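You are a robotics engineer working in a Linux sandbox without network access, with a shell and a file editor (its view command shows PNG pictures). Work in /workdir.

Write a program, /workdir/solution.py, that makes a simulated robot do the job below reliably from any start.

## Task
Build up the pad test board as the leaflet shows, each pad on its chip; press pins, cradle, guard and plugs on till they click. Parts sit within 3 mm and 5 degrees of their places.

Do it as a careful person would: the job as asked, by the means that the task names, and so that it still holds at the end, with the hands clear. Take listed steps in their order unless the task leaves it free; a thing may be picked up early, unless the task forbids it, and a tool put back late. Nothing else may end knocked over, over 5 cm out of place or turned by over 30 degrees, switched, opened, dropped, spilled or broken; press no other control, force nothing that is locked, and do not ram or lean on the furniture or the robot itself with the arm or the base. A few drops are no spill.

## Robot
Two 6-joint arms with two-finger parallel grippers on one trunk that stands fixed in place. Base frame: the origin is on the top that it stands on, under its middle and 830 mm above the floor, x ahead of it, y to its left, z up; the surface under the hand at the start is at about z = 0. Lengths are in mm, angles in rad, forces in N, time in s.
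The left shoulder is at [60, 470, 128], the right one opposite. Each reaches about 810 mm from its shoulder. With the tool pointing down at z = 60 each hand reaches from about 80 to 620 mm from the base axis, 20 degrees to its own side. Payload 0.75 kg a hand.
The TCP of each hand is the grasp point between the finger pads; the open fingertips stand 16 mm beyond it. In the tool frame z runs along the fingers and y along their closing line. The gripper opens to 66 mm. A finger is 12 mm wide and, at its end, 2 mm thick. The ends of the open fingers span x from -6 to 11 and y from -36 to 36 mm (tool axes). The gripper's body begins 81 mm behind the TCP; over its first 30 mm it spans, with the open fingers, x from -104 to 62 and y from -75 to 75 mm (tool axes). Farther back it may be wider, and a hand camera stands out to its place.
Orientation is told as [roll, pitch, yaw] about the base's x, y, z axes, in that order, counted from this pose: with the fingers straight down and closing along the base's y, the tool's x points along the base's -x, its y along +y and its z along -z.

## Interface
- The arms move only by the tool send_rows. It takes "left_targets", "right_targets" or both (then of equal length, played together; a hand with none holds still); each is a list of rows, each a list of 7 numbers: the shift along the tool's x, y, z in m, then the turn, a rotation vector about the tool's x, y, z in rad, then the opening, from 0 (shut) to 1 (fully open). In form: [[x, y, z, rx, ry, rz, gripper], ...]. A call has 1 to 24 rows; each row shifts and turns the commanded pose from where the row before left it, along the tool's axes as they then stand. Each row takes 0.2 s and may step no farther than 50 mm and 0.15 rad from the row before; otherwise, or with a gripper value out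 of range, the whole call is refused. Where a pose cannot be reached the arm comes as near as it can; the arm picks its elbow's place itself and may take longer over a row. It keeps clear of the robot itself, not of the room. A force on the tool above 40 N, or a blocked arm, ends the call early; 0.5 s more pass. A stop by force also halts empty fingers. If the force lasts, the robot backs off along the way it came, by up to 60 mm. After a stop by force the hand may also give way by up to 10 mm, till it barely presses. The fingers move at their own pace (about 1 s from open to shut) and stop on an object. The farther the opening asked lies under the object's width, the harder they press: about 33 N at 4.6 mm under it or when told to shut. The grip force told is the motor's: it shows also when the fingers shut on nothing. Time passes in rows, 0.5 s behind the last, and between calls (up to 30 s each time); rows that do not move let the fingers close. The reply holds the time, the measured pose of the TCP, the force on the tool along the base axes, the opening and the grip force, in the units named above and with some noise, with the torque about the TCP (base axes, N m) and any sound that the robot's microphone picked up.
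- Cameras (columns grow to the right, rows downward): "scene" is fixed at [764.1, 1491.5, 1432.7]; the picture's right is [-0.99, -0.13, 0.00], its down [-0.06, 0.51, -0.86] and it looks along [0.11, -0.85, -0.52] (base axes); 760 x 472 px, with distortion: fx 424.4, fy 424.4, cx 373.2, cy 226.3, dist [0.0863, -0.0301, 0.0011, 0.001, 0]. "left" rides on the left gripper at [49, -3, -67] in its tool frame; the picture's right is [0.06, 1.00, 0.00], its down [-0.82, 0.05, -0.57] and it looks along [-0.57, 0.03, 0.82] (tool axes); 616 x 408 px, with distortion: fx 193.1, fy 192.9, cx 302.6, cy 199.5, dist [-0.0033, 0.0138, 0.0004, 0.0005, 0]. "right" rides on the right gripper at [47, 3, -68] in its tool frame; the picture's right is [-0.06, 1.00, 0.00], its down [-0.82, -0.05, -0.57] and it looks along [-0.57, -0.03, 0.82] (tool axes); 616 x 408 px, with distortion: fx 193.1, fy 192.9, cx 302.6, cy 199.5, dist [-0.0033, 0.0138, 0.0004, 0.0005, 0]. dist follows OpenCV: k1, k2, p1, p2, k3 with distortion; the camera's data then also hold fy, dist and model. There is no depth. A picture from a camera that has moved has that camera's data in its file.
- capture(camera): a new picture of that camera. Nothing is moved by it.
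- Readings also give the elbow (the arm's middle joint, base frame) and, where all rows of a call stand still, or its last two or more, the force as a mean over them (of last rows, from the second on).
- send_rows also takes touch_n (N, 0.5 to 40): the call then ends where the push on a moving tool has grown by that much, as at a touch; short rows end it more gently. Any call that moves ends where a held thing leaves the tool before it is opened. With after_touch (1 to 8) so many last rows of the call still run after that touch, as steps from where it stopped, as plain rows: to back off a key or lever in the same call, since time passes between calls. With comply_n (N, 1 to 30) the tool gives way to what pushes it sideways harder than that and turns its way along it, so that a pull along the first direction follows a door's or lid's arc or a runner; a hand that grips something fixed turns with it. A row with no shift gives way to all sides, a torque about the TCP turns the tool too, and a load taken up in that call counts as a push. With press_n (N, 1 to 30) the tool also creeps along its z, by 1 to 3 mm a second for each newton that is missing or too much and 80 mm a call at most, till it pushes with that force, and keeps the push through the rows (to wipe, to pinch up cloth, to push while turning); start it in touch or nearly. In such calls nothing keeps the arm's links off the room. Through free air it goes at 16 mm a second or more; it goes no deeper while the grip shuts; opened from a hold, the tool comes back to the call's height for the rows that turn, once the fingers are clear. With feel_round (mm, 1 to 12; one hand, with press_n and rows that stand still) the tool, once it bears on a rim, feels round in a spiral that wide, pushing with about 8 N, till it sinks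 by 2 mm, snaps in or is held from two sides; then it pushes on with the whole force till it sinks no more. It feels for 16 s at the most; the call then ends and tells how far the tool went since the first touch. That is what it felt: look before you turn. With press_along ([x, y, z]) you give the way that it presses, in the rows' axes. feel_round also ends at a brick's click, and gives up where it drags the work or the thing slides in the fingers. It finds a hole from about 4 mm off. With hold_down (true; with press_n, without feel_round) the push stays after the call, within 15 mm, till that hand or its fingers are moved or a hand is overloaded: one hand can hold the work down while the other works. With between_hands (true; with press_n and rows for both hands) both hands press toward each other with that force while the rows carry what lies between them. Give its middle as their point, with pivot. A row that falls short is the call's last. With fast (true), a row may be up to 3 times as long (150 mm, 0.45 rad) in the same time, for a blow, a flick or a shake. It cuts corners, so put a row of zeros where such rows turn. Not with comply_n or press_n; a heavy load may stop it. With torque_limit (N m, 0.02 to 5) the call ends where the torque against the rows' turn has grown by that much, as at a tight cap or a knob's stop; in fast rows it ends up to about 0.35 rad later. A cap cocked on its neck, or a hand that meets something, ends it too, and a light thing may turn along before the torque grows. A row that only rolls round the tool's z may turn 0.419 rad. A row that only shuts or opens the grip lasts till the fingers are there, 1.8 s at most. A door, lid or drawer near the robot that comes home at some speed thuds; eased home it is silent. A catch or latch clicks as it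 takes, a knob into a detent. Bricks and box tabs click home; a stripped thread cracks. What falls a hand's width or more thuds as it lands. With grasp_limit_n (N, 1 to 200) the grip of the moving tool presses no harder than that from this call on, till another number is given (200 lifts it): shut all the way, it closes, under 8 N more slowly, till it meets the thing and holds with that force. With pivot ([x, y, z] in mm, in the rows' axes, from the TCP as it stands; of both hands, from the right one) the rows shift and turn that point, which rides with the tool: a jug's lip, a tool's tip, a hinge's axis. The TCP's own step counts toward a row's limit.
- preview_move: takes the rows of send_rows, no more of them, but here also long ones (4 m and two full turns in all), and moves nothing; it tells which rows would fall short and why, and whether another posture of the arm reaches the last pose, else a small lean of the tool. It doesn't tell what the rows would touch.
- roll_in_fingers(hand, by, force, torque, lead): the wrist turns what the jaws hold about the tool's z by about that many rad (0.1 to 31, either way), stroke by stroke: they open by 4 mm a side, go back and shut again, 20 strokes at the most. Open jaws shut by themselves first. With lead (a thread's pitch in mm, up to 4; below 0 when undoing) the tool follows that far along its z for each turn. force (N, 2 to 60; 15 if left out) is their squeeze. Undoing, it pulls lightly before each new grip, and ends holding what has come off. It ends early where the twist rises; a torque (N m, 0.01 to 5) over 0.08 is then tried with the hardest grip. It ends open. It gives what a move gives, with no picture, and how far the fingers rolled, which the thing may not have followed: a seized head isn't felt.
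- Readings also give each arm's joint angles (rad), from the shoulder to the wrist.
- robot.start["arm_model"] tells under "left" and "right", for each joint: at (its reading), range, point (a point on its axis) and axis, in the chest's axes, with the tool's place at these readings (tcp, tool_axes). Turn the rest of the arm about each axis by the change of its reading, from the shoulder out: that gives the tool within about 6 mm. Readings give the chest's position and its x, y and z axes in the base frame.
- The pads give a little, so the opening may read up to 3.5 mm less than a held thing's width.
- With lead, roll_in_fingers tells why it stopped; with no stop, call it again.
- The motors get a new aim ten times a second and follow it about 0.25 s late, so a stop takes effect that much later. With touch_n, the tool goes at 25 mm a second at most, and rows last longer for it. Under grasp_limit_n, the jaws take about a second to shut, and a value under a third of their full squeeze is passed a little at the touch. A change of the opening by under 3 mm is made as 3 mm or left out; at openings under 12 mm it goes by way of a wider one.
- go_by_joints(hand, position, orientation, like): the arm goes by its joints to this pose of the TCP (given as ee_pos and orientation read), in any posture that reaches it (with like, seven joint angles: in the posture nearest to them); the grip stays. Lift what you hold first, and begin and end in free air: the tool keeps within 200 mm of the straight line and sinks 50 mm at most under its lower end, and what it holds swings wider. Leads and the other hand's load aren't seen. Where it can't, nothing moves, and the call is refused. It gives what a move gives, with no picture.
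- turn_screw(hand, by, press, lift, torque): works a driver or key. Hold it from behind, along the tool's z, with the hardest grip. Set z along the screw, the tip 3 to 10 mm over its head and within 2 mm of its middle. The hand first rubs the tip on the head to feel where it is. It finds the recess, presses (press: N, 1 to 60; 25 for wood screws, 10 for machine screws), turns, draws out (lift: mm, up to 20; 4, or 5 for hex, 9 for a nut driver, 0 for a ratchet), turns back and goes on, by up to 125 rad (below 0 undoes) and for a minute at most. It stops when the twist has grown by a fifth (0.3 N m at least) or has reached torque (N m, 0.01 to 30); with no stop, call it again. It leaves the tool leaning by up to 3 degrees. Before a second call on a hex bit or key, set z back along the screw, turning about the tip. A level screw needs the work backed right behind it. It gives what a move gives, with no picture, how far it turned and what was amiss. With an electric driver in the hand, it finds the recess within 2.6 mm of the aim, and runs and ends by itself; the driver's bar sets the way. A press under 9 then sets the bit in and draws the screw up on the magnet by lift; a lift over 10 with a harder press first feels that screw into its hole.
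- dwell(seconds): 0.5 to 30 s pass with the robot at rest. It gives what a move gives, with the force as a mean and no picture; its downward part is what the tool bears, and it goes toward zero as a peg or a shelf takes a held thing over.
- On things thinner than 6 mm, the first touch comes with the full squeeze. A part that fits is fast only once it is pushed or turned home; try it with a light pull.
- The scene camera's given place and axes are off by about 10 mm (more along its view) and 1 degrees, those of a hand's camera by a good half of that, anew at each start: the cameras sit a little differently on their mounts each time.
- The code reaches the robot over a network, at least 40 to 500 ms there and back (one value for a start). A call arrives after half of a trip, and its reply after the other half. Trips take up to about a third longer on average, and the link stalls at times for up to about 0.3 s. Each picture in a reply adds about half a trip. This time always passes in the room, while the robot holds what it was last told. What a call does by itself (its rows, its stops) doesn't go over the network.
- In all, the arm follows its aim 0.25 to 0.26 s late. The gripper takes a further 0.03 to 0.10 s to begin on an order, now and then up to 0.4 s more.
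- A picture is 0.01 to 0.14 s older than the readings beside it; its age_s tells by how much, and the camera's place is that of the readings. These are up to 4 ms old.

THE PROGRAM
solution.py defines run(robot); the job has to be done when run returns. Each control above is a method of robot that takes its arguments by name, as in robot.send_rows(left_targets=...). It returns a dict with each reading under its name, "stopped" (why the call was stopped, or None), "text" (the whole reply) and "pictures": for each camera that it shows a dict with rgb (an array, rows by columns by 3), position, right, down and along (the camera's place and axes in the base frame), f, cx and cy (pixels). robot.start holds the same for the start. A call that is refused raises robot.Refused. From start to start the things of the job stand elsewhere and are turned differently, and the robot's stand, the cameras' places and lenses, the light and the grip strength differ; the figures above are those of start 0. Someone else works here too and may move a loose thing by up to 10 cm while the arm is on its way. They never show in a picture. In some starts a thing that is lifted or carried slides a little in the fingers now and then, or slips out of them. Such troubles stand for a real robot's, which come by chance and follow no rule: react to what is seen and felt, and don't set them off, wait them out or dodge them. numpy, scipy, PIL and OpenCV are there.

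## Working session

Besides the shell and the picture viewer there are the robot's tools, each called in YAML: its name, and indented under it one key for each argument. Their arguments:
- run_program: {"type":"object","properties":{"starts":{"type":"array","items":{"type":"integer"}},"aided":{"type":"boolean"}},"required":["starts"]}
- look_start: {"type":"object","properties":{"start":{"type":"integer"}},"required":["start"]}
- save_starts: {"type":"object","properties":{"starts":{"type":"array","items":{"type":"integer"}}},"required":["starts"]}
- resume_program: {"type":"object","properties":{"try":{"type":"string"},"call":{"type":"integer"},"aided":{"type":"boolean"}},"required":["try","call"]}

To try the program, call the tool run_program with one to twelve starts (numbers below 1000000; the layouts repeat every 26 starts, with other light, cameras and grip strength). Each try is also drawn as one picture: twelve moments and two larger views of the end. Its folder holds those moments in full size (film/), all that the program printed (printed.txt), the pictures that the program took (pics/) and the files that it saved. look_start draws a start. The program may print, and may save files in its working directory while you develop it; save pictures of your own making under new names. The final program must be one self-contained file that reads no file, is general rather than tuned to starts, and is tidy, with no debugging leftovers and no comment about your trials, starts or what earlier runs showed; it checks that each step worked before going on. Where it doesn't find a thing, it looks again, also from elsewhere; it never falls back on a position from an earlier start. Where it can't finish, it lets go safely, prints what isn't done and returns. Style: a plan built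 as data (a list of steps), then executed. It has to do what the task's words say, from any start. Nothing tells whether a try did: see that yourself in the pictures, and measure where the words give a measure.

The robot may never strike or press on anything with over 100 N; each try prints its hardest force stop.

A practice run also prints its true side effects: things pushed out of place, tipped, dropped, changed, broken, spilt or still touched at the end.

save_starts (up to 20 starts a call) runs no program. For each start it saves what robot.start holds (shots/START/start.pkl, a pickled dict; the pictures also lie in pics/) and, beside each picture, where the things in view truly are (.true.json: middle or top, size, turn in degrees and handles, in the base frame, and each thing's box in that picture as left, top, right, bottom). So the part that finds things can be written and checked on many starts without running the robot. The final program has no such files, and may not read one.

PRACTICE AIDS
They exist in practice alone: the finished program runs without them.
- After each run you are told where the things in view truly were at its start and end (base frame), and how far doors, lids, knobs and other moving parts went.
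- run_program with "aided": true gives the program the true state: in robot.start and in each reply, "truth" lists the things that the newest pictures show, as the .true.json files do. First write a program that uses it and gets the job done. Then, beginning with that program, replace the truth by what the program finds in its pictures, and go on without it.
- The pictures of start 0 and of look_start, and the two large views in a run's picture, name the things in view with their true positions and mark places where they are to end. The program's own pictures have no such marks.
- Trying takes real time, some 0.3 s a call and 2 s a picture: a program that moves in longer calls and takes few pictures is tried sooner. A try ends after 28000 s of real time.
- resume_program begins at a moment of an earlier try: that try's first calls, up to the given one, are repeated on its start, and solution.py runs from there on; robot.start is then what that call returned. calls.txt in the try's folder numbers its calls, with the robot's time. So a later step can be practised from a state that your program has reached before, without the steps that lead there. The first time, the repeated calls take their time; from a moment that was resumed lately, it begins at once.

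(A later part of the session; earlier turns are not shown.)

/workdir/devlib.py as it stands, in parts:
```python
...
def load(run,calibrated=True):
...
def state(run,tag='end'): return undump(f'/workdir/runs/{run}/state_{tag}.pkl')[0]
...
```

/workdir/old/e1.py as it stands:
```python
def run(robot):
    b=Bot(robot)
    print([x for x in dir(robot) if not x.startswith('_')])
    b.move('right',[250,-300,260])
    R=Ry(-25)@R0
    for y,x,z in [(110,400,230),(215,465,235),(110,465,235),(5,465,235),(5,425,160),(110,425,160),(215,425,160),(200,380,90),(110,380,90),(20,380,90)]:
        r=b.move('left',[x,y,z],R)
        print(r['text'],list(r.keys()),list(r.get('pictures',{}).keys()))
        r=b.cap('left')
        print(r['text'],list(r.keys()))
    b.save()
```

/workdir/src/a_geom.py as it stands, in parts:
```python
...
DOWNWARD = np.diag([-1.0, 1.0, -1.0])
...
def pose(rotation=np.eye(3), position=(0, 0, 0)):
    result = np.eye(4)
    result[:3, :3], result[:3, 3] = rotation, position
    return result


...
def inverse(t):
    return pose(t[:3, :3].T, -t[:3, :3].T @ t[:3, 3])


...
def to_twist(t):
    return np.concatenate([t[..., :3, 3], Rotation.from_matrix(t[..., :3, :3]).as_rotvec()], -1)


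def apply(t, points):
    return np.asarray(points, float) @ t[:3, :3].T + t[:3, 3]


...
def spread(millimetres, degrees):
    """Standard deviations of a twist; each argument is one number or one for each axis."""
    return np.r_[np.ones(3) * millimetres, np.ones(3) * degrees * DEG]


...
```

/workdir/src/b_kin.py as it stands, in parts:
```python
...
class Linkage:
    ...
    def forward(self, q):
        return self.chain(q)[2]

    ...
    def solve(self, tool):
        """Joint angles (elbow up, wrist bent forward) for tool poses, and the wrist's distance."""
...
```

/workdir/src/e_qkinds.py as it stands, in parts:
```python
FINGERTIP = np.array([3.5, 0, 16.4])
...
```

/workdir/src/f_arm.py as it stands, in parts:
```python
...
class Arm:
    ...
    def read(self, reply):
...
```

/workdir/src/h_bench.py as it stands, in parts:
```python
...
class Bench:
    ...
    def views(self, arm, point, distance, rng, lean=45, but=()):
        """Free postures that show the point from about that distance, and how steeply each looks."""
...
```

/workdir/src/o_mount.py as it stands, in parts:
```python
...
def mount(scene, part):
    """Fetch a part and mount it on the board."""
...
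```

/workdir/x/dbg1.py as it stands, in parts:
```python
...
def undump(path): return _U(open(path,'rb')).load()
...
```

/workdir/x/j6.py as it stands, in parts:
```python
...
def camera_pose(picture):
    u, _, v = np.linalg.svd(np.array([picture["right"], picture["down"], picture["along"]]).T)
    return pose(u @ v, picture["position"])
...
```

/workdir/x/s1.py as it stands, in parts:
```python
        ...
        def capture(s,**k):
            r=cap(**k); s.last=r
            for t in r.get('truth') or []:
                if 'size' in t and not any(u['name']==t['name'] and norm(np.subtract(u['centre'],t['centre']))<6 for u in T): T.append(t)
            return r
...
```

```bash
cd /workdir; cat src/c_shape.py src/d_shot.py src/g_calib.py
```

```text
# ---------------------------------------------------------------- shapes

class Shape:
    """A part: boxes and upright rods that hide what lies behind them, and edges that show.

    tone tells how the sides of its rods show: "light" against all around them, or as a "dark rim".
    What lies below the waist has to fit as well as what lies above it. The first of its edge points, as many as
    landmarks tells, stay plain from any side."""

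    def __init__(self, pitch, tone=None, waist=0):
        self.pitch, self.tone, self.waist, self.landmarks = pitch, tone, waist, 0 if waist else None
        self.boxes, self.rods, self.sides = np.zeros((0, 2, 3)), np.zeros((0, 5)), []
        self.points, self.tangents = np.zeros((0, 3)), np.zeros((0, 3))

    def _add(self, points, tangents):
        self.points = np.vstack([self.points, points])
        self.tangents = np.vstack([self.tangents, tangents])
        return self

    def _along(self, a, b):
        a, b = np.array(a, float), np.array(b, float)
        count = max(1, int(norm(b - a) / self.pitch))
        share = (np.arange(count)[:, None] + 0.7) / (count + 0.4)
        return a + share * (b - a), np.tile(unit(b - a), (count, 1))

    def line(self, a, b):
        return self._add(*self._along(a, b))

    def frame(self, x, y, length, width, z):
        corners = [(x + i * length / 2, y + j * width / 2, z)
                   for i, j in ((-1, -1), (1, -1), (1, 1), (-1, 1))]
        for k in range(4):
            self.line(corners[k - 1], corners[k])
        return self

    def ring(self, x, y, diameter, z):
        count = max(10, int(np.pi * diameter / self.pitch))
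        angle = np.arange(count) * 2 * np.pi / count
        radial = np.c_[np.cos(angle), np.sin(angle), 0 * angle]
        return self._add(radial * diameter / 2 + (x, y, z), np.cross(UP, radial))

    def box(self, x, y, length, width, bottom, top, edges="top foot corners"):
        solid = [(x - length / 2, y - width / 2, bottom), (x + length / 2, y + width / 2, top)]
        self.boxes = np.vstack([self.boxes, [solid]])
        if "top" in edges:
            self.frame(x, y, length, width, top)
        if "foot" in edges:
            self.frame(x, y, length, width, bottom)
        if "corners" in edges:
            for i in (x - length / 2, x + length / 2):
                for j in (y - width / 2, y + width / 2):
                    self.line((i, j, bottom), (i, j, top))
        return self

    def rod(self, x, y, diameter, bottom, top, edges="top foot sides"):
        self.rods = np.vstack([self.rods, (x, y, diameter / 2, bottom, top)])
        if "top" in edges:
            self.ring(x, y, diameter, top)
        if "foot" in edges:
            self.ring(x, y, diameter, bottom)
        if "sides" in edges:
            self.sides.append((self._along((x, y, bottom), (x, y, top))[0], diameter / 2))
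        return self

    def joined(self, other, offset):
        """This shape with another one, shifted by offset, as part of it."""
        whole = copy.copy(self)
        whole.boxes = np.vstack([self.boxes, other.boxes + offset])
        whole.rods = np.vstack([self.rods, other.rods + np.r_[offset[:2], 0, offset[2], offset[2]]])
        return whole._add(other.points[:other.landmarks] + offset, other.tangents[:other.landmarks])

    def hides(self, eye, points, slack=0.25):
        """Which of the points lie behind a solid, seen from eye (both in the part's frame)."""
        rays = points - eye
        rays = np.where(np.abs(rays) < 1e-9, 1e-9, rays)[:, None]
        low = (self.boxes[:, 0] + slack - eye) / rays
        high = (self.boxes[:, 1] - slack - eye) / rays
        enter, leave = np.minimum(low, high).max(2), np.maximum(low, high).min(2)
        hidden = ((enter < leave) & (enter < 1) & (leave > 0)).any(1)
        offset = eye[:2] - self.rods[:, :2]
        a, b = (rays[..., :2] ** 2).sum(2), (rays[..., :2] * offset).sum(2)
        square = b * b - a * ((offset ** 2).sum(1) - (self.rods[:, 2] - slack) ** 2)
        root = np.sqrt(np.maximum(square, 0))
        low = (self.rods[:, 3] + slack - eye[2]) / rays[..., 2]
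        high = (self.rods[:, 4] - slack - eye[2]) / rays[..., 2]
        enter = np.maximum((-b - root) / a, np.minimum(low, high))
        leave = np.minimum((-b + root) / a, np.maximum(low, high))
        return hidden | ((square > 0) & (enter < leave) & (enter < 1) & (leave > 0)).any(1)

    def edges(self, eye):
        """All edge points and their directions, with the rods' outlines as seen from eye."""
        points, tangents = [self.points], [self.tangents]
        for axis, radius in self.sides:
            toward = (eye - axis[0]) * (1, 1, 0)
            cosine = min(radius / max(norm(toward), 1e-6), 1.0)
            toward = unit(toward)
            for sign in (-1, 1):
                radial = cosine * toward + sign * np.sqrt(1 - cosine ** 2) * np.cross(UP, toward)
                points.append(axis + radius * radial)
                tangents.append(np.tile(sign * UP, (len(axis), 1)))
        return np.vstack(points), np.vstack(tangents)

    def outline(self, eye):
        points, tangents = self.edges(eye)
        seen = ~self.hides(eye, points)
        return points[seen], tangents[seen]


# ---------------------------------------------------------------- pictures

Fit = namedtuple("Fit", "pose score count information")
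FINGER_RIM = np.array([(-18.1, 4.6, -30), (-1.4, 0, 16.4), (8.4, 0, 16.4), (8.4, 2, 16.4),
                       (13.6, 13.7, -10), (21, 24, -27)])


def camera_pose(picture):
    u, _, v = np.linalg.svd(np.array([picture["right"], picture["down"], picture["along"]]).T)
    return pose(u @ v, picture["position"])


class Shot:
    """One picture of a hand camera, with the arm's joint readings and opening at that moment."""

    def __init__(self, picture, arm, q):
        self.rgb = np.ascontiguousarray(picture["rgb"])
        self.arm, self.q, self.opening = arm, q, arm.opening
        self.focal = np.array([picture["f"], picture.get("fy", picture["f"])])
        self.centre = np.array([picture["cx"], picture["cy"]])
        self.distortion = np.array(picture.get("dist", np.zeros(5)), float)
        self.smooth = cv2.GaussianBlur(self.rgb.astype(np.float32), (0, 0), 0.6)
        self.blockers = []
        self.refresh()

    def refresh(self):
        """Place the camera and mask the fingers, by what is now known about the arm."""
        self.tool = self.arm.link.forward(self.q)
        self.camera = self.tool @ self.arm.lens
        covered = np.zeros(self.rgb.shape[:2], np.uint8)
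        for side in (-1, 1):
            corners = (FINGER_RIM + (0, self.opening / 2, 0)) * (1, side, 1)
            rim = self.pixels(apply(inverse(self.arm.lens), corners))
            rim = np.vstack([rim[0] + 900 * unit(rim[0] - rim[1]), rim, rim[-1] + (900 * side, 0)])
            cv2.fillPoly(covered, [np.rint(np.vstack([rim, (900 * side, 2000)])).astype(np.int32)], 1)
        self.free = cv2.dilate(covered, np.ones((7, 7), np.uint8)) == 0

    def pixels(self, points):
        """Where points given in the camera's frame show."""
        k1, k2, p1, p2 = self.distortion[:4]
        depth = np.maximum(points[..., 2], 1e-3)
        x, y = np.clip(points[..., 0] / depth, -3, 3), np.clip(points[..., 1] / depth, -3, 3)
        r2 = x * x + y * y
        gain = 1 + k1 * r2 + k2 * r2 * r2
        bent = np.stack([x * gain + 2 * p1 * x * y + p2 * (r2 + 2 * x * x),
                         y * gain + p1 * (r2 + 2 * y * y) + 2 * p2 * x * y], -1)
        return bent * self.focal + self.centre

    def project(self, points):
        return self.pixels(apply(inverse(self.camera), points))

    def rays(self, pixels):
        """The directions, in the camera's frame, in which pixels look."""
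        pixels = np.asarray(pixels, float)
        rays = np.concatenate([(pixels - self.centre) / self.focal, pixels[..., :1] * 0 + 1], -1)
        for _ in range(12):
            rays[..., :2] += 0.8 * (pixels - self.pixels(rays)) / self.focal
        return rays

    def shows(self, pixels, margin=3):
        height, width = self.free.shape
        column, row = np.rint(pixels[..., 0]).astype(int), np.rint(pixels[..., 1]).astype(int)
        inside = (column >= margin) & (column < width - margin)
        inside &= (row >= margin) & (row < height - margin)
        return inside & self.free[np.clip(row, 0, height - 1), np.clip(column, 0, width - 1)]

    @staticmethod
    def sample(image, pixels):
        grid = pixels.astype(np.float32).reshape(-1, pixels.shape[-2], 2)
        values = cv2.remap(image, grid, None, cv2.INTER_LINEAR, borderMode=cv2.BORDER_REPLICATE)
        return values.reshape(pixels.shape[:-1] + image.shape[2:])

    def outline(self, shape, where):
        """The edge points of a part at this pose that the picture can show, and their directions."""
        to_camera = inverse(self.camera) @ where
        points, tangents = shape.outline(inverse(to_camera)[:3, 3])
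        seen = self.shows(self.pixels(apply(to_camera, points)))
        for other, place in self.blockers:
            back = inverse(place)
            seen &= ~other.hides(apply(back, self.camera[:3, 3]), apply(back @ where, points), -0.7)
        return points[seen], tangents[seen]

    def profiles(self, shape, where, steps):
        """For each edge point that shows: its height on the part, how it moves across its edge
        with a twist of the part, and the picture's contrast at each of the steps across."""
        points, tangents = self.outline(shape, where)
        if len(points) < 3:
            return np.zeros(0), np.zeros((0, 6)), np.zeros((0, len(steps)))
        to_camera = inverse(self.camera) @ where
        pixels = self.pixels(apply(to_camera, points))
        moves = np.stack([self.pixels(apply(to_camera, points + 0.01 * axis)) - pixels for axis in np.eye(3)], 1) / 0.01
        along = unit(np.einsum("ni,nij->nj", tangents, moves))
        normals = along[:, ::-1] * (-1, 1)
        slope = np.einsum("nij,nj->ni", moves, normals)
        line = pixels[:, None] + normals[:, None] * (steps[0] - 1.75 + 0.5 * np.arange(len(steps) + 7))[:, None]
        colours = sum(self.sample(self.smooth, line + k * along[:, None]) for k in (-1, 0, 1)) / 3
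        grey, change = colours.mean(2), colours[:, 5:-2] - colours[:, 2:-5]
        level, contrast = (grey[:, 3:-4] + grey[:, 4:-3]) / 2, norm(change, axis=2) / 2.6
        sides = np.abs(tangents[:, 2]) > 0.9
        if shape.tone == "light":
            contrast *= ~(sides & (points[:, 2] > shape.waist))[:, None] | (change.sum(2) < 0)
        if shape.tone == "dark rim":
            contrast[sides] = np.maximum((grey[:, :-7] + grey[:, 7:]) / 2 - level, 0)[sides]
        return points[:, 2], np.c_[slope, np.cross(points, slope)], contrast / (level + 25)


def gather(shots, shape, where, reach):
    """The edge profiles of a part in all the pictures, and the steps (pixels) at which they were taken."""
    steps = np.arange(-reach - 0.5, reach + 0.6, 0.5)
    return steps, *map(np.concatenate, zip(*(shot.profiles(shape or shot.only, where, steps) for shot in shots)))


def agreement(shape, heights, marks):
    """The mean of the marks (..., points), taken so that both halves of a waisted shape count."""
    if not (shape and shape.waist):
        return marks.mean(-1)
    halves = np.array([heights < shape.waist, heights >= shape.waist]).T
    return np.sqrt(np.prod((marks @ halves + 0.5) / (halves.sum(0) + 1), -1))


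def seek(shots, shape, guess, sigma, rng, reach):
    """The pose, among very many around the guess, at which the shape's edges lie on most contrast."""
    steps, heights, slope, contrast = gather(shots, shape, guess, reach)
    if len(slope) < 8:
        return guess
    marks = np.pad(contrast / (contrast + 0.06), ((0, 0), (1, 1)))
    twists, centre = np.zeros((1, 6)), shape.points.mean(0)
    for share in (0.8, 0.3, 0.12):
        jitter = rng.normal(size=(1200, 6)) * sigma * share
        jitter[:, :3] -= np.cross(jitter[:, 3:], centre)
        twists = np.vstack([twists, twists[rng.integers(len(twists), size=len(jitter))] + jitter])
        columns = np.clip(2 * (twists @ slope.T - steps[0]) + 1.5, 0, len(steps) + 1).astype(int)
        twists = twists[np.argsort(-agreement(shape, heights, marks[np.arange(len(slope)), columns]))[:25]]
    moved = from_twist(twists[0])
    moved[:3, 3] += centre + np.cross(twists[0, 3:], centre) - moved[:3, :3] @ centre
    return guess @ moved


def fit_shape(shots, shape, guess, sigma, reaches=(6, 4, 2.5, 1.5), start=None):
    """The pose near guess (sigma: how near, as a twist) where the shape's edges meet the pictures'."""
    where, prior = guess if start is None else start, np.eye(6)
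    prior[:3, 3:] = np.cross(np.eye(3), shape.points.mean(0)).T if shape else 0
    prior = prior.T @ np.diag(1 / np.square(sigma)) @ prior
    for reach in reaches:
        steps, heights, slope, contrast = gather(shots, shape, where, reach)
        if not len(slope):
            return Fit(where, 0.0, 0, np.zeros((6, 6)))
        before, middle, after = contrast[:, :-2], contrast[:, 1:-1], contrast[:, 2:]
        peaks = middle * (middle >= before) * (middle > after)
        nearness = np.exp(-0.7 * (steps[1:-1] / reach) ** 2)
        index = np.arange(len(peaks)), (np.minimum(peaks, 0.25) ** 0.7 * nearness).argmax(1)
        bend = np.maximum(2 * middle[index] - before[index] - after[index], 1e-9)
        offset = steps[1:-1][index[1]] + 0.25 * np.clip((after[index] - before[index]) / bend, -1, 1)
        clear = ramp(peaks[index], 0.015, 0.065)
        drift, step = to_twist(inverse(guess) @ where), np.zeros(6)
        for scale in (1.0, 0.6, 0.4, 0.3, 0.3):
            weight = clear / (1 + ((offset - slope @ step) / max(scale * reach, 0.6)) ** 2) ** 2
            information = slope.T @ (slope * weight[:, None])
            step = np.linalg.solve(information + prior, slope.T @ (weight * offset) - prior @ drift)
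        where = where @ from_twist(step)
    marks = clear * np.exp(-0.5 * ((offset - slope @ step) / 0.7) ** 2)
    return Fit(where, float(agreement(shape, heights, marks)), len(marks), information)


# ---------------------------------------------------------------- calibration

def whitening(information, millimetres, degrees):
    """The matrix that scales a fit's error to unit noise, with an allowance for the model's flaws."""
    covariance = np.linalg.inv(information / 2 + 1e-9 * np.eye(6))
    return np.linalg.cholesky(np.linalg.inv(covariance + np.diag(spread(millimetres, degrees) ** 2))).T


def find_lens(arm, shots):
    """Place the camera on its hand from pictures of the fingers; True if they fit."""
    rng, arm.lens = np.random.default_rng(0), arm.mount
    views = []
    for shot in shots:
        view = copy.copy(shot)
        view.camera, view.free = np.eye(4), np.ones_like(shot.free)
        view.only = finger_shape(shot.opening)
        views.append(view)
    nominal, sigma = inverse(arm.mount), spread(8, 0.6)
    best = Fit(nominal, 0, 0, None)
    for attempt in range(300):
        start = nominal @ shift(*rng.normal(size=3) * min(attempt, 7))
        fit = fit_shape(views, None, nominal, sigma, (10, 7, 4, 2.5, 1.5), start)
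        best = max(best, fit, key=lambda f: f.score)
        if best.score > 0.85 and attempt > 5:
            break
    arm.lens = inverse(best.pose)
    arm.lens_fit = (arm.lens, whitening(best.information, 0.1, 0.05))
    return best.score > 0.6


def adjust(arms, sightings):
    """Set the arms' offsets, and the places of the things sighted, so that all sightings agree."""
    things = list(dict.fromkeys(thing for _, thing, _, _ in sightings))
    places = np.array([(*thing.pose[:2, 3], heading(thing.pose)) for thing in things])
    sigma = np.r_[[1.2] * 3, [3.5 * DEG] * 6, spread(8, 0.6), spread((4, 4, 2), (0.5, 0.5, 0.1))]
    sigma = np.r_[np.tile(sigma, len(arms)), np.tile((60, 60, 0.3), len(things))]
    groups = [[np.array(column) for column in zip(*(
        (shot.q, things.index(thing), seen, weight) for shot, thing, seen, weight in sightings if shot.arm is arm))]
        for arm in arms]

    def errors(x):
        result = [x / sigma]
        own, moves = np.split(x, [-3 * len(things)])
        for thing, (px, py, yaw) in zip(things, places + moves.reshape(-1, 3)):
            thing.pose = flat(px, py, 0, yaw)
        poses = np.array([thing.pose for thing in things])
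        for arm, group, values in zip(arms, groups, own.reshape(len(arms), -1)):
            arm.link.tip, arm.link.offsets = values[:3], values[3:9]
            arm.lens = arm.mount @ from_twist(values[9:15])
            arm.link.stand = arm.told.stand @ from_twist(values[15:])
            result.append(arm.lens_fit[1] @ to_twist(arm.lens @ inverse(arm.lens_fit[0])))
            if group:
                q, index, seen, weight = group
                miss = np.linalg.inv(arm.link.forward(q) @ arm.lens @ seen) @ poses[index]
                result.append(np.einsum("nij,nj->ni", weight, to_twist(miss)).ravel())
        return np.concatenate(result)

    start = [np.r_[arm.link.tip, arm.link.offsets, to_twist(inverse(arm.mount) @ arm.lens),
                   to_twist(inverse(arm.told.stand) @ arm.link.stand)] for arm in arms]
    errors(least_squares(errors, np.concatenate([*start, 0 * places.ravel()]), loss="soft_l1", f_scale=2,
                         x_scale=sigma, ftol=1e-5).x)


def best_fit(shots, kind, guesses, sigma, rng, tries, reach=8, enough=0.75):
    """The best fit from repeated searches around the guesses."""
    fits = []
    for _ in range(tries):
        for guess in guesses:
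            start = seek(shots, kind.sketch, guess, sigma, rng, reach)
            start = seek(shots, kind.sketch, start, sigma / 3, rng, reach // 2)
            fits.append(fit_shape(shots, kind.shape, guess, 2 * sigma, (2.5, 2, 1.5), start))
        best = max(fits, key=lambda fit: fit.score * fit.count ** 0.2)
        if best.score > enough:
            break
    return best


def sight(shot, thing, guesses, doubt, rng):
    """A sighting of a thing in one picture, for adjust; None if the thing doesn't show well."""
    fit = best_fit([shot], thing.kind, guesses, spread(doubt, doubt / 4), rng, int(doubt / 2), 4 + doubt, 0.65)
    if fit.score > 0.55 and fit.count > 0.3 * len(thing.kind.shape.points):
        return shot, thing, inverse(shot.camera) @ fit.pose, whitening(fit.information, 0.5, 0.25)


def green_patches(shot):
    """Poses of the board that would explain a green patch of its size in the picture."""
    green = np.uint8(colour_match((105, 175, 0.2), shot.smooth) * shot.free > 0.5)
    guesses = []
    for contour in cv2.findContours(cv2.morphologyEx(green, cv2.MORPH_CLOSE, np.ones((5, 5))),
                                    cv2.RETR_EXTERNAL, cv2.CHAIN_APPROX_SIMPLE)[0]:
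        rays, eye = shot.rays(contour[:, 0]) @ shot.camera[:3, :3].T, shot.camera[:3, 3]
        if cv2.contourArea(contour) < 300 or unit(rays)[:, 2].max() > -0.3:
            continue
        middle, sides, angle = cv2.minAreaRect(np.float32(eye[:2] + rays[:, :2] * (19.6 - eye[2]) / rays[:, 2:]))
        if 145 < max(sides) < 225 and 75 < min(sides) < 130:
            guesses += [flat(*middle, 0, (angle + 90 * (sides[1] > sides[0]) + half) * DEG) for half in (0, 180)]
    return guesses
```

```bash
cd /workdir; cat src/h_bench.py; cat x/e1.py; cat runs/044*/printed.txt | head -60
```

```text
# ---------------------------------------------------------------- keeping clear

REACH = 598.0
LOWEST = np.array([-2.0, -1.6, 0.3, -2.4, 0.25, -2.98])
HIGHEST = np.array([2.0, 1.17, 2.75, 2.4, 2.15, 2.98])


def hand_points():
    """Points on the skin of the shut gripper, in the tool's frame, how each moves with the opening, and the
    room that each needs."""
    parts = [lattice((-30, 32, 4), (-75, 75, 9), (-110, -81, 2)),
             lattice((32, 62, 3), (-13, 13, 3), (-95, -66, 3)),
             lattice((-108, -40, 4), (-25, 25, 3), (-150, -100, 3))]
    levels, sides = (-80, -52, -27, -10, 16.4), [0] * sum(map(len, parts))
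    for z in (16.4, 13, 9, 4, -3, -10, -18, -27, -39, -52, -66):
        back, front, thickness = (np.interp(z, levels, values) for values in (
            (-28, -28, -17, -11, -1.4), (32, 32, 21, 13.6, 8.4), (24, 24, 24, 13.7, 2)))
        layer = lattice((back, front, 3 if z > 0 else 5), (0, thickness, 2), (z, z, 1))
        parts += [layer, layer * (1, -1, 1)]
        sides += [0.5] * len(layer) + [-0.5] * len(layer)
    points = np.vstack(parts)
    return points, np.outer(sides, (0, 1, 0)), 0.05 * norm((points - FINGERTIP) * (1, 0, 1), axis=1)


HAND = hand_points()


def arm_balls(link, q):
    """Centres and radii of balls that enclose the arm, up to the gripper's motor."""
    elbow, wrist, tool, axes = link.chain(q)
    shoulder, tcp, across = link.stand[:3, 3], tool[..., :3, 3], axes[..., 1, :]
    centres = [shoulder + (elbow - shoulder) * share + side * across
               for share in np.linspace(0.4, 1, 9) for side in (-20, 20)]
    centres += [elbow + (wrist - elbow) * share for share in np.linspace(0.08, 1, 12)]
    centres += [wrist + (tcp - wrist) * share for share in (0.18, 0.36)]
    return np.stack(centres, -2), np.r_[[28] * 18, 42, 38, [32] * 8, 42, 45, 48, 45]


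def within_reach(q, distance):
    return (distance < REACH) & (q > LOWEST).all(-1) & (q < HIGHEST).all(-1)


def at_height(link, q, height):
    """The same postures with the tool at another height, drawn in where the reach ends."""
    tool = link.forward(q)
    tool[..., 2, 3] = height
    wrist = tool[..., :3, 3] - tool[..., :3, :3] @ (link.hand + link.tip) - link.stand[:3, 3]
    allowed = np.sqrt(np.maximum(REACH ** 2 - wrist[..., 2] ** 2, 1e4))
    tool[..., :2, 3] -= wrist[..., :2] * np.maximum(1 - allowed / norm(wrist[..., :2], axis=-1), 0)[..., None]
    return np.clip(q + wrap(link.solve(tool)[0] - q), np.minimum(q, LOWEST), np.maximum(q, HIGHEST))


def random_attitudes(rng, count, pitches, roll):
    """Tool poses at the origin that point down, turned anyhow and leaning within these bounds (degrees)."""
    angles = rng.uniform((-180, pitches[0], -roll), (180, pitches[1], roll), (count, 3))
    tools = np.tile(np.eye(4), (count, 1, 1))
    tools[:, :3, :3] = Rotation.from_euler("ZYX", angles, degrees=True).as_matrix() @ DOWNWARD
    return tools


class Thing:
    def __init__(self, kind, where):
        self.kind, self.pose, self.seat = kind, where, None

    @property
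    def centre(self):
        return apply(self.pose, self.kind.middle)


def gaps(solids, where, points, margins):
    """For each set of points (n, k, 3): its least distance from the boxes, up to 60 mm."""
    low, high = solids[:, 0].min(0), solids[:, 1].max(0)
    squares = np.square(points - apply(where, (low + high) / 2)).sum(-1)
    rows, columns = np.nonzero(squares < np.square(norm(high - low) / 2 + margins + 60))
    local = apply(inverse(where), points[rows, columns])[:, None]
    outside = np.maximum(solids[:, 0] - local, local - solids[:, 1])
    distance = norm(np.maximum(outside, 0), axis=2) + np.minimum(outside.max(2), 0)
    least = np.full(len(points), 60.0)
    np.minimum.at(least, rows, distance.min(1) - margins[columns])
    return least


class Bench:
    """All that is known to stand on the bench, and ways for an arm to pass it."""

    def __init__(self, arms):
        self.arms, self.things = arms, []

    def of(self, *kinds):
        return [thing for thing in self.things if thing.kind in kinds]

    def other(self, arm):
        return self.arms[arm is self.arms[0]]

    def nearest_arm(self, point):
        return min(self.arms, key=lambda arm: norm(arm.link.stand[:3, 3] - point))

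    def on_top(self, points):
        """Which points lie among the things that stand on the top, and so on the top itself."""
        corners = np.vstack([apply(thing.pose, thing.kind.size * lattice((-0.5, 0.5, 2), (-0.5, 0.5, 2), (0, 0, 1)))
                             for thing in self.of(FOOT, BOARD, SINK_TRAY, FAN_TRAY)])
        return Delaunay(corners[:, :2]).find_simplex(points[..., :2]) >= 0

    def level(self, points, margin=0):
        """The height of the ground (bare top, tray or board) under each point."""
        height = np.zeros(points.shape[:-1])
        for thing in self.of(SINK_TRAY, FAN_TRAY, BOARD):
            over = np.abs(apply(inverse(thing.pose), points)) < thing.kind.size / 2 + margin
            height[over[..., :2].all(-1)] = thing.kind.ground
        return height

    def room(self, arm, q, opening, but=()):
        """For each posture (rows) the gap to the ground, the robot itself and each thing (columns)."""
        q = np.atleast_2d(q)
        skin, margins = HAND[0] + HAND[1] * np.broadcast_to(opening, len(q))[:, None, None], HAND[2]
        if arm.load:
            load = np.tile(apply(arm.load.pose, arm.load.kind.skin), (len(q), 1, 1))
            skin, margins = np.hstack([skin, load]), np.r_[margins, np.zeros(load.shape[1])]
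        tool = arm.link.forward(q)
        balls, radii = arm_balls(arm.link, q)
        points = np.concatenate([skin @ np.swapaxes(tool[:, :3, :3], 1, 2) + tool[:, None, :3, 3], balls], 1)
        margins = np.r_[margins, radii]
        other = self.other(arm)
        balls, radii = arm_balls(other.link, other.q)
        balls = np.vstack([balls[::3], other.link.stand[:3, 3] - 50 * UP, apply(other.tool, (0, 0, -70))])
        radii = np.r_[radii[::3] + 35, 110, 110][:, None]
        obstacles = [(np.stack([balls - radii, balls + radii], 1), np.eye(4))]
        obstacles += [(thing.kind.solids, thing.pose) for thing in self.things if thing not in but]
        room = np.transpose([(points[..., 2] - self.level(points, 2) - margins).min(1)]
                            + [gaps(*obstacle, points, margins) for obstacle in obstacles])
        hand = points[:, :skin.shape[1]] - arm.link.stand[:3, 3] * (1, 1, 0)
        turret = np.maximum(norm(hand[..., :2], axis=2) - np.where(hand[..., 2] < 110, 122, 98), hand[..., 2] - 245)
        room[:, 1] = np.minimum(room[:, 1], turret.min(1))
        return room

    def route(self, arm, goal, but=()):
        """Joint angles to goal that keep a gap above all that lies on the way; None if there are none."""
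        link, opening = arm.link, max(arm.opening, arm.width)
        tucked = [np.r_[end[0], -0.3, 1.9, 0, 1.5, end[5]] for end in (arm.q, goal)]
        tall = [False, True] + [thing.kind.size[2] > 100 for thing in self.things if thing not in but]
        best = None
        for corners in ([arm.q, goal], [arm.q, *tucked, goal]):
            legs = []
            for start, end in zip(corners, corners[1:]):
                length = np.abs((end - start) * (550, 550, 450, 250, 250, 170)).max()
                legs.append(np.linspace(start, end, int(length / 20) + 2))
            flat_way = np.vstack(legs)
            ends = link.forward(flat_way[[0, -1]])[:, 2, 3]
            gap = np.where(tall, 6, np.clip(4 * len(flat_way), 8, 20 if arm.load else 45))
            height, tight = np.full(len(flat_way), ends.min()), np.arange(len(flat_way))
            while len(tight) and height.max() < 430:
                postures = at_height(link, flat_way[tight], height[tight])
                lack = (gap - self.room(arm, postures, opening, but)).max(1)
                tight = tight[lack > 0]
                height[tight] += lack[lack > 0] + 4
            if len(tight):
                continue
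            height[[0, -1]] = np.maximum(height[[0, -1]], ends)
            index = np.arange(len(height))
            height = (height - 20 * np.maximum(np.abs(index[:, None] - index) - 1, 0)).max(1)
            rise = np.linspace(ends[0], height[0], int((height[0] - ends[0]) / 20) + 2)[1:-1]
            fall = np.linspace(height[-1], ends[1], int((height[-1] - ends[1]) / 15) + 2)[1:-1]
            way = at_height(link, flat_way[np.r_[0 * rise, index, 0 * fall - 1].astype(int)], np.r_[rise, height, fall])
            room = self.room(arm, way, opening, but)
            if (room > np.minimum(room[[0, -1]].min(0), gap / 2) - 2).all():
                if best is None or height.max() < best[0] - 80:
                    best = height.max(), np.vstack([way, goal])
                if height.max() < ends.max() + 120:
                    break

    def views(self, arm, point, distance, rng, lean=45, but=()):
        """Free postures that show the point from about that distance, and how steeply each looks."""
        tools = random_attitudes(rng, 300, (-lean, lean / 2), lean / 2)
        sights = distance * tools[:, :3, :3] @ unit(np.array([-0.12, 0, 1]))
        tools[:, :3, 3] = point - sights - tools[:, :3, :3] @ arm.lens[:3, 3]
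        q, reach = arm.link.solve(tools)
        good = np.flatnonzero(within_reach(q, reach + 10))
        if len(good):
            good = good[self.room(arm, q[good], OPEN).min(1) > 15]
        lines = point - sights[:, None] * np.linspace(0.2, 1, 25)[:, None]
        for thing in self.things:
            if len(good) and thing not in but:
                good = good[gaps(thing.kind.solids, thing.pose, lines[good], np.zeros(25)) > 10]
        return q[good], -sights[good, 2] / distance
def release(scene, arm, where):
    thing = Thing(arm.load.kind, where)
    def peek(tag):
        s=arm.look(); keep([s],thing.kind,where); b=scene.board.pose; see_board(scene,arm,[s]); d=to_twist(inverse(b)@scene.board.pose); scene.place_board(b)
        s.blockers=[]
        f=fit_shape([s],thing.kind.shape,where,spread((3,3,1),(.1,.1,3)),(5,4,2.5,1.5))
        note('PEEK',tag,'pad-where',to_twist(inverse(where)@f.pose)[:3],f.score,'tool',apply(inverse(where)@s.tool,FINGERTIP),'ydir',(inverse(where)@s.tool)[:3,1],arm.opening)
    peek('before')
    arm.relax()
    arm.grip(arm.opening + 7, grasp_limit_n=200)
    arm.load = None
    peek('open')
    scene.things.append(thing)
    arm.line(shift(z=22) @ arm.tool, 5)
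    peek('up')
    return thing
== [3] lay the blue pad on its chip call 298 t=0
  #300 move blue pad Move left 0.09 True
  #308 approach blue pad [0.81]
  #308 then Move 0.09 True
  #317 at -0.50 [0.02 -0.39 0.51] 1.85 36 [-4.2 4.1 -2.7]
  #318 shut 23.20
  #326 held 0.82 91 [0.71 0.09 0.4 0.76 -1.22 -0.51] [0.71 0.09 0.39]
  #326 board 0.77 785 [0.77 0.04 0.35 -0.14 -0.08 0.08]
  #332 over True [0.58 -0.41 -0.44]
  #334 held 0.81 91 [-1.26 -0.02 2.83 0.81 -7.98 -0.41] [-0.06 0.18 0.77]
  #334 board 0.80 431 [-0.11 -0.14 0.07 -0.02 0.05 -0.03]
  #348 over False [-0.12 0.29 0.61]
  #348 in 0 0 [-0.12 0.29 1.91]
  #350 board 0.77 438 [0.13 0.39 -0.02 0.05 -0.01 0.04]
  #350 PEEK before pad-where [-1.38 -1.41 4.15] 0.43 tool [0.34 -1.77 2.33] ydir [-0.01 1 -0.02] 23.20
  #354 board 0.74 479 [0.09 0.04 -0.02 0 -0.05 0.01]
  #354 PEEK open pad-where [-1.7 -1.86 3.3] 0.75 tool [0.34 -2.41 3.25] ydir [-0.01 1 -0.02] 30.30
  #357 board 0.76 518 [0.06 -0.22 -0.15 -0.05 -0.13 -0.01]
  #357 PEEK up pad-where [-1.28 -1.11 2.35] 0.56 tool [-0.23 -2.43 23] ydir [-0.01 1 -0.03] 30.30
  #364 board 0.81 1367 [-0.11 -0 -0.36 -0.21 -0.07 0.04]
  #364 mounted 0.85 224 [0.32 -2.26 0 0 0 -0.4]
lay the blue pad on its chip: the blue pad doesn't sit right
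  #367 move blue pad Move left 0.08 True
  #375 approach blue pad [0.91]
  #375 then Move 0.08 True
  #381 at -0.00 [-0.03 0.59 0.01] 2.22 36 [0.9 -0.6 4.5]
  #382 shut 23.20
  #390 held 0.80 90 [-0.63 0.02 0.54 -0.18 4.48 0.11] [-0.38 0.06 0.12]
  #390 board 0.79 805 [0.19 -0.02 0.25 0.17 -0.01 -0.03]
  #393 over True [0.15 -0.15 0.65]
  #395 held 0.93 87 [-0.47 0.01 0.86 -0.05 0.24 0.01] [-0.1 0.07 0.25]
  #395 board 0.80 401 [-0.06 0.14 0.2 0.09 0.14 0.02]
  #408 over True [-0.07 -0.23 0.47]
  #408 in 0 0 [-0.07 -0.23 1.77]
  #410 board 0.78 403 [0.04 -0.13 -0.13 0 -0.03 -0.02]
  #410 PEEK before pad-where [0.2 -2.08 1.05] 0.89 tool [-0.41 -2.01 1.78] ydir [0 1 0] 23.10
  #413 board 0.76 449 [0.16 -0.1 -0.11 -0 -0.05 0]
  #413 PEEK open pad-where [0.2 -2 0.08] 0.79 tool [-0.79 -2.17 1.88] ydir [0 1 0] 30.10
  #416 board 0.80 501 [0.17 -0.09 -0.04 -0.03 -0.2 0.04]
  #416 PEEK up pad-where [0.06 -2.05 0.24] 0.88 tool [-1.88 -2.36 24] ydir [0 1 0] 30.10
  #423 board 0.80 1375 [-0.16 -0.03 -0.53 -0.15 -0.19 0.08]
  #423 mounted 0.91 249 [0.08 -2.07 0.02 -0.01 -0.03 -0.59]
  #423 ok 100s
== [4] lay the pink pad on its chip call 423 t=843
  #425 move pink pad Move left 0.20 True
  #433 approach pink pad [0.76]
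  #433 then Move 0.20 True
  #441 at 0.27 [0.11 -0.71 -0.25] 2.75 36 [-2.2 1.7 4.4]
  #442 shut 23.20
  #450 held 0.69 89 [0.16 0.13 -0.52 0.5 -0.27 -0.47] [-0.04 0.1 -0.18]
  #450 board 0.67 855 [0.26 -0.11 0.25 0.21 0.13 -0.04]
  #454 over True [-0.77 -0.38 -0.99]
  #456 held 0.81 88 [-1.91 0.22 2.54 0.66 -3.3 -0.59] [-0.93 0.39 0.82]
  #456 board 0.62 444 [-0.32 0 0.54 0.69 0.09 0.37]
  #470 over False [-0.04 -0.31 0.69]
  #470 in 0 0 [-0.04 -0.31 1.99]
  #472 board 0.60 449 [-0.12 0.45 0.1 0.35 0.19 0.12]
  #472 PEEK before pad-where [0.18 0.01 2.07] 0.64 tool [1.15 -1.81 1.88] ydir [-0.01 1 -0.01] 23.20
  #475 board 0.58 488 [0.07 0.12 -0.39 0.21 0.15 0.05]
  #475 PEEK open pad-where [-1.23 -1.8 2.93] 0.58 tool [0.56 -1.71 0.33] ydir [-0.01 1 -0.01] 30.10
```

```bash
cd /workdir; ls runs/044*/ | head -20; sed -n '400,412p' runs/044*/calls.txt | cut -c1-400; grep -n '^#40[0-9]\|^#39[5-9]' runs/044*/trace.txt
```

```text
calls.txt
film
film.png
pics
printed.txt
solution.py
state_3.pkl
state_4.pkl
state_end.pkl
trace.txt
views.pkl
400 819.5 s send_rows
401 820.6 s send_rows
402 821.7 s send_rows
403 822.9 s send_rows
404 824.0 s send_rows
405 825.2 s send_rows
406 826.3 s send_rows
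407 827.4 s send_rows
408 828.5 s send_rows
409 829.7 s dwell
410 829.9 s capture
411 831.2 s send_rows
412 832.5 s dwell
39:#395 settle [-0.03 -0.22 5.19] [4.66 0.2 0.09] [-0.56 -6.94 3.31 2.17 -2.11 2.52] [4.2 -9.8 0.3]
40:#396 settle [-0.58 2.62 -0.56] [0.08 0.13 -0.14] [2.33 22 -9.11 -0.89 4.99 1.91] [-5.2 13 0.5]
41:#397 settle [-0.38 2.12 -0.66] [0.08 0.13 -0.14] [3.05 23 -6.75 -0.53 0.83 1.07] [-6.9 14 2.5]
42:#398 settle [-0.36 1.49 -0.74] [0.15 0.24 0.09] [2.48 23 -6.81 1.09 2.28 2.95] [-5.3 12 4.3]
43:#399 settle [-0.06 0.56 -0.53] [0.27 0.23 0.09] [2.9 22 -4.56 -0.48 1.25 4.33] [-6.2 13 2.2]
44:#400 settle [0.26 -1.21 0.2] [0.51 0.37 0.09] [2.07 12 -2.65 0.18 2.35 3.33] [-3.5 8.4 -0.4]
45:#401 settle [0.27 -1.21 0.3] [0.5 0.33 0.38] [1.55 7.05 -0.93 -0.64 4.84 -1.65] [-2.5 4.4 -1.5]
46:#402 settle [0.04 -0.75 0.39] [0.28 0.34 0.03] [0.09 3.64 0.74 -1.63 3.25 2.35] [-2.2 4 -1.4]
47:#403 settle [0.04 -0.75 0.39] [0.28 0.34 0.03] [0.05 2.19 4.98 -2.64 1.68 3.71] [-0.8 0 -1.1]
48:#404 settle [0.04 -0.75 0.39] [0.28 0.34 0.03] [0.03 1.31 4.98 -2.64 1.01 3.71] [0.8 -2 -0.7]
49:#405 settle [0.15 -0.64 0.38] [0.28 0.34 0.03] [0.31 0.93 4.86 -2.63 0.7 3.86] [-0.1 -2.4 -0.7]
50:#406 settle [0.13 -0.53 0.67] [0.27 0.23 0.09] [1.01 0.62 5.41 -2.99 -1.66 4.32] [3 -6.2 -0.2]
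51:#407 settle [0.03 -0.43 0.57] [0.27 0.23 0.09] [0.5 0.63 4.46 -1.2 -0.44 1.7] [3.1 -5.1 0.3]
52:#408 settle [-0.07 -0.23 0.47] [0.27 0.23 0.09] [0.29 0.9 4.06 -0.72 0.47 1.01] [2.1 -4.2 -0.4]
```

```bash
cd /workdir; ls -d runs/007* runs/008*; cat > t30.py <<'E'
exec(open('devlib.py').read())
import glob,pickle
for f in sorted(glob.glob('runs/007_start*/log.pkl'))[:12]:
    L=pickle.load(open(f,'rb')); st=L[0]
    def tool(r,n): return pose(Rotation.from_euler('xyz',r[n+'_orientation']).as_matrix()@DOWNWARD,r[n+'_ee_pos'])
    for n in('left','right'):
        m0=inverse(tool(st,n))@camera_pose(st['pictures'][n])
        D=[]
        for tag,hand,rd,cap,cmd in L[1:]:
            if hand==n:
                r=cap if n+'_ee_pos' in cap else rd
                D.append(to_twist(inverse(m0)@inverse(tool(r,n))@camera_pose(cap['pictures'][n]))/spread(1,1))
        D=np.array(D)
        print(f[5:18],n,len(D),np.round(np.median(D,0),2),np.round(D.std(0),2), n+'_ee_pos' in cap)
E
python t30.py
```

```text
runs/007_start0
runs/007_start1
runs/007_start10
runs/007_start11
runs/007_start12
runs/007_start2
runs/007_start32
runs/007_start4
runs/007_start5
runs/007_start7
runs/007_start8
runs/007_start9
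runs/008_start19
runs/008_start2
runs/008_start7
007_start0/lo left 5 [-0.04 -0.01  0.4  -0.05  0.01  0.01] [0.6  0.32 0.35 0.09 0.12 0.02] False
007_start0/lo right 5 [ 0.05  0.71  0.09 -0.01 -0.02  0.03] [0.58 0.49 0.32 0.07 0.05 0.05] False
007_start1/lo left 5 [ 0.62  0.86  0.11 -0.   -0.04 -0.02] [0.58 1.07 0.54 0.19 0.09 0.12] False
007_start1/lo right 5 [-0.01  0.17  0.   -0.07 -0.05 -0.04] [1.   0.78 0.5  0.19 0.07 0.08] False
007_start10/l left 5 [ 0.23  0.27 -0.29 -0.09  0.11  0.12] [0.71 0.28 0.58 0.19 0.06 0.12] False
007_start10/l right 5 [-0.37  0.37  0.41  0.03 -0.02 -0.02] [0.54 0.82 0.47 0.1  0.04 0.07] False
007_start11/l left 5 [ 0.45  0.03  0.4  -0.04 -0.03  0.  ] [0.47 0.49 0.46 0.11 0.06 0.09] False
007_start11/l right 5 [-0.4   0.35  0.54 -0.01  0.07 -0.  ] [0.55 0.51 0.31 0.09 0.03 0.05] False
007_start12/l left 5 [ 0.6  -0.19  0.12 -0.06  0.03 -0.05] [0.39 0.5  0.41 0.12 0.04 0.11] False
007_start12/l right 5 [ 0.11  0.19  0.03 -0.06 -0.    0.01] [0.74 0.79 0.35 0.18 0.1  0.08] False
007_start2/lo left 5 [-0.45  0.31 -0.48 -0.08  0.01  0.08] [0.57 1.2  0.77 0.17 0.04 0.12] False
007_start2/lo right 5 [-0.19  0.2   0.03 -0.06  0.04 -0.04] [0.87 0.86 0.62 0.14 0.04 0.06] False
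007_start32/l left 5 [ 0.47 -0.17  0.69  0.02 -0.04  0.11] [0.54 0.79 0.39 0.14 0.09 0.12] False
007_start32/l right 5 [ 0.03  0.56 -0.13 -0.04  0.04 -0.03] [0.7  0.59 0.27 0.05 0.06 0.07] False
007_start4/lo left 5 [ 0.3  -0.3   0.04 -0.05 -0.01 -0.03] [0.57 0.35 0.28 0.1  0.07 0.07] False
007_start4/lo right 5 [ 0.41  0.49  0.06 -0.   -0.02  0.01] [0.64 0.79 0.42 0.12 0.05 0.05] False
007_start5/lo left 5 [-0.24  0.08  0.23 -0.02  0.03  0.03] [0.37 0.37 0.25 0.11 0.03 0.07] False
007_start5/lo right 5 [-0.29  0.34  0.3  -0.02 -0.01  0.02] [0.47 0.33 0.46 0.09 0.04 0.02] False
007_start7/lo left 5 [ 0.16  0.51 -0.03 -0.02 -0.06  0.06] [0.41 0.82 0.26 0.2  0.07 0.07] False
007_start7/lo right 5 [-0.22 -0.1   0.11 -0.13  0.    0.03] [0.45 0.8  0.59 0.15 0.06 0.05] False
007_start8/lo left 5 [ 0.19  0.15  0.2  -0.27 -0.06  0.02] [0.31 0.9  0.36 0.33 0.12 0.09] False
007_start8/lo right 5 [-0.44  0.19 -0.07 -0.01 -0.07  0.03] [0.9  0.45 0.58 0.21 0.06 0.06] False
007_start9/lo left 5 [-0.32 -0.29 -0.18 -0.15  0.01  0.03] [0.42 0.48 0.36 0.21 0.07 0.11] False
007_start9/lo right 5 [ 0.19 -0.34 -0.2  -0.08  0.09  0.07] [0.46 0.66 0.44 0.17 0.07 0.05] False
```

```bash
cd /workdir; cat > solution.py <<'E'
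import numpy as np
def run(robot):
    r=robot.start
    def p(t,r): print(t,r['left_ee_pos'],r['left_orientation'],r['left_joint angles'],r['left_ft_force'])
    p('start',r)
    for i in range(3):
        p('dwell',robot.dwell(seconds=0.5))
        c=robot.capture(camera='left')['pictures']['left']; print('  cam',c['position'],c['along'])
    r=robot.send_rows(left_targets=[[0,0,0,0,0,0,0]]); p('rows',r); print(list(r['pictures'].keys()) if r.get('pictures') else None)
    c=robot.capture(camera='left')['pictures']['left']; print('  cam',c['position'],c['along'])
E
cat > t30.py <<'E'
exec(open('devlib.py').read())
sc=state('044_start2','end')
sc=sc[0] if isinstance(sc,tuple) else sc
for a in sc.arms: print(to_twist(a.mount),to_twist(inverse(a.mount)@a.lens))
E
python t30.py
```

```text
[ 47.87  -2.14 -68.19  -0.49  -0.46   1.46] [-4.28 -5.27 17.84  0.   -0.   -0.01]
[ 46.11   2.37 -68.61  -0.47  -0.5    1.58] [-0.65  0.04 -7.55  0.   -0.   -0.  ]
```

resume_program:
  try: "runs/044_start2"
  call: 408
  aided: true

```text
start 2: the program ran to its end; ended at 834 s after 8 calls; force stops 0; side effects: tb pad blue is still touched; picture: runs/045_start2/film.png
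truly, at the start (base frame, mm): pad test board middle [240.0, 20.0, 22.0], turned -90.0 degrees; gap pad middle [200.0, 273.0, 19.0], turned -90.0 degrees; gap pad middle [199.0, 208.0, 18.0], turned -90.0 degrees; gap pad middle [200.0, 338.0, 20.0], turned -90.0 degrees; heat sink middle [277.0, 273.0, 23.0], turned -90.0 degrees; cooling fan middle [272.0, -194.0, 18.0], turned 172.0 degrees; cooling fan middle [328.0, -131.0, 18.0], turned -58.0 degrees; push pin middle [302.0, 125.0, 6.0], turned 89.0 degrees; push pin middle [363.0, 414.0, 6.0], turned -54.0 degrees; push pin middle [153.0, 184.0, 12.0], turned 164.0 degrees; fan cradle middle [178.0, -151.0, 20.0], turned 41.0 degrees; fan guard middle [265.0, -380.0, 15.0], turned 25.0 degrees; sensor plug middle [190.0, -327.0, 14.0], turned 28.0 degrees; sensor plug middle [259.0, -275.0, 14.0], turned 72.0 degrees; sensor plug middle [65.0, -228.0, 7.0], turned -154.0 degrees; test board leaflet middle [523.0, 110.0, 133.0], turned -90.0 degrees
truly, at the end (base frame, mm): pad test board middle [240.0, 20.0, 22.0], turned -90.0 degrees; gap pad middle [250.0, 56.0, 30.0], turned -90.0 degrees; gap pad middle [199.0, 208.0, 18.0], turned -90.0 degrees; gap pad middle [200.0, 338.0, 20.0], turned -90.0 degrees; heat sink middle [277.0, 273.0, 23.0], turned -90.0 degrees; cooling fan middle [272.0, -194.0, 18.0], turned 172.0 degrees; cooling fan middle [328.0, -131.0, 18.0], turned -58.0 degrees; push pin middle [302.0, 125.0, 6.0], turned 89.0 degrees; push pin middle [153.0, 184.0, 12.0], turned 164.0 degrees; fan cradle middle [178.0, -151.0, 20.0], turned 41.0 degrees; fan guard middle [265.0, -380.0, 15.0], turned 25.0 degrees; sensor plug middle [190.0, -327.0, 14.0], turned 28.0 degrees; sensor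 plug middle [259.0, -275.0, 14.0], turned 72.0 degrees; sensor plug middle [65.0, -228.0, 7.0], turned -154.0 degrees; heat sink board middle [265.0, 273.0, 13.0], turned -90.0 degrees; test board leaflet middle [523.0, 110.0, 133.0], turned -90.0 degrees
start [254.3, 61.6, 41.6] [-0.019, 0.029, -1.676] [1.126, 0.466, 0.0, 1.546, 0.0, 1.166, -0.55] [1.6, -3.9, 0.0]
dwell [254.3, 61.7, 41.5] [-0.019, 0.029, -1.676] [1.126, 0.466, 0.0, 1.546, 0.0, 1.166, -0.55] [2.3, -4.3, -0.5]
  cam [256.4 107.4 111.5] [-0.0375 -0.5468 -0.8365]
dwell [254.2, 61.8, 41.4] [-0.019, 0.031, -1.676] [1.126, 0.466, 0.0, 1.546, 0.0, 1.166, -0.55] [2.1, -3.9, -0.6]
  cam [256.4 107.5 111.5] [-0.0376 -0.5466 -0.8366]
dwell [254.2, 61.9, 41.4] [-0.019, 0.031, -1.676] [1.126, 0.466, 0.0, 1.548, 0.0, 1.166, -0.55] [1.1, -3.8, -0.1]
  cam [256.4 107.6 111.4] [-0.0377 -0.5464 -0.8367]
rows [254.1, 62.0, 41.3] [-0.019, 0.031, -1.676] [1.126, 0.466, 0.0, 1.548, 0.0, 1.166, -0.55] [1.8, -3.4, -0.6]
None
  cam [256.4 107.6 111.4] [-0.0377 -0.5463 -0.8368]
```

```bash
cd /workdir; cat > t30.py <<'E'
exec(open('devlib.py').read())
sc=state('044_start2','end')
sc=sc[0] if isinstance(sc,tuple) else sc
a=sc.arms[0]
T=pose(Rotation.from_euler('xyz',[-0.019, 0.029, -1.676]).as_matrix()@DOWNWARD,[254.3, 61.7, 41.5])
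print(apply(inverse(T),[256.4,107.4,111.5]), a.mount[:3,3])
V=undump('runs/044_start2/views.pkl')
for c,k,w,ss in V:
    if c in(410,):
        s=ss[0]; print(c, s.q, a.told.solve(T)[0], s.tool[:3,3], s.arm.link.forward(a.told.solve(T)[0])[:3,3], w[:3,3], apply(s.tool,FINGERTIP))
import pickle
st=pickle.load(open('shots/2/start.pkl','rb'))
print(st['left_ee_pos'],st['left_orientation'],st['pictures']['left']['position'])
T=pose(Rotation.from_euler('xyz',st['left_orientation']).as_matrix()@DOWNWARD,st['left_ee_pos']); print(apply(inverse(T),st['pictures']['left']['position']))
print(sc.board.pose)
E
python t30.py
```

```text
[ 47.68  -4.01 -68.58] [ 47.87  -2.14 -68.19]
410 [ 1.13  0.46  1.55 -0.    1.17 -0.54] [ 1.13  0.47  1.55  0.    1.16 -0.55] [255.71  48.85  44.3 ] [257.68  48.75  44.25] [257.79  51.83  26.1 ] [255.79  52.25  27.88]
[336.2, 112.0, 217.2] [0.011, 0.007, -0.002] [288.8 109.2 285.7]
[ 47.87  -2.14 -68.19]
[[ -0.01   1.    -0.   245.19]
 [ -1.    -0.01  -0.    17.25]
 [ -0.     0.     1.    -0.35]
 [  0.     0.     0.     1.  ]]
```

```bash
cd /workdir; cat > t30.py <<'E'
exec(open('devlib.py').read())
import pickle
for run in('008_start2','008_start19'):
  L=pickle.load(open(f'runs/{run}/calls.pkl','rb'))
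  print(type(L),len(L),[type(x) for x in L[1]] if isinstance(L,list) else L.keys())
  def tool(r,n): return pose(Rotation.from_euler('xyz',r[n+'_orientation']).as_matrix()@DOWNWARD,r[n+'_ee_pos'])
  for x in L[:6]: print(str(x)[:200])
  break
E
python t30.py; ls runs/008_start2
```

```text
<class 'list'> 271 [<class 'dict'>, <class 'dict'>]
({'right_targets': [[0.011894283386732256, -0.03690946091243413, -0.011433140314954567, 0.0, 0.0, 0.0, 1.0], [0.011894283386732256, -0.03690946091243413, -0.011433140314954567, 0.0, 0.0, 0.0, 1.0], [0
({'left_targets': [[0.0036649498673489863, -0.010504566064462546, 4.732305750680479e-05, -0.00860910816785529, -0.020674618228639308, 0.1353518041082756, 1.0], [0.002213307685110527, -0.01090275533860
({}, {'stopped': None, 'text': 'time: 7.0\nleft_ee_pos: [281.8, -43.3, 219.7]\nleft_orientation: [0.272, -0.033, -2.049]\nleft_ft_force: [-4.9, 16.9, -6.7]\nleft_mean force: [-5.93, 17.49, -5.67]\nlef
({'left_targets': [[0.006356980074703079, -0.02117115896993075, -0.00364420698555778, 0.07635822687711916, -0.008418591197809478, 0.0839818141323575, 1.0], [0.00452471798281039, -0.0218460643164851, -
({}, {'stopped': None, 'text': 'time: 10.2\nleft_ee_pos: [202.1, 30.0, 190.8]\nleft_orientation: [-0.122, -0.033, -2.468]\nleft_ft_force: [6.6, -19.7, 3.5]\nleft_mean force: [7.77, -20.39, 3.54]\nleft
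({'left_targets': [[-0.003232796856022129, 4.326356439220031e-05, 0.0038186462211579255, 0.018907859121844707, -0.05264941254779747, -0.12184731967072995, 1.0], [-0.0030135824578341806, -0.00026397004
calls.pkl
calls.txt
film
film.png
log.pkl
pics
printed.txt
solution.py
```

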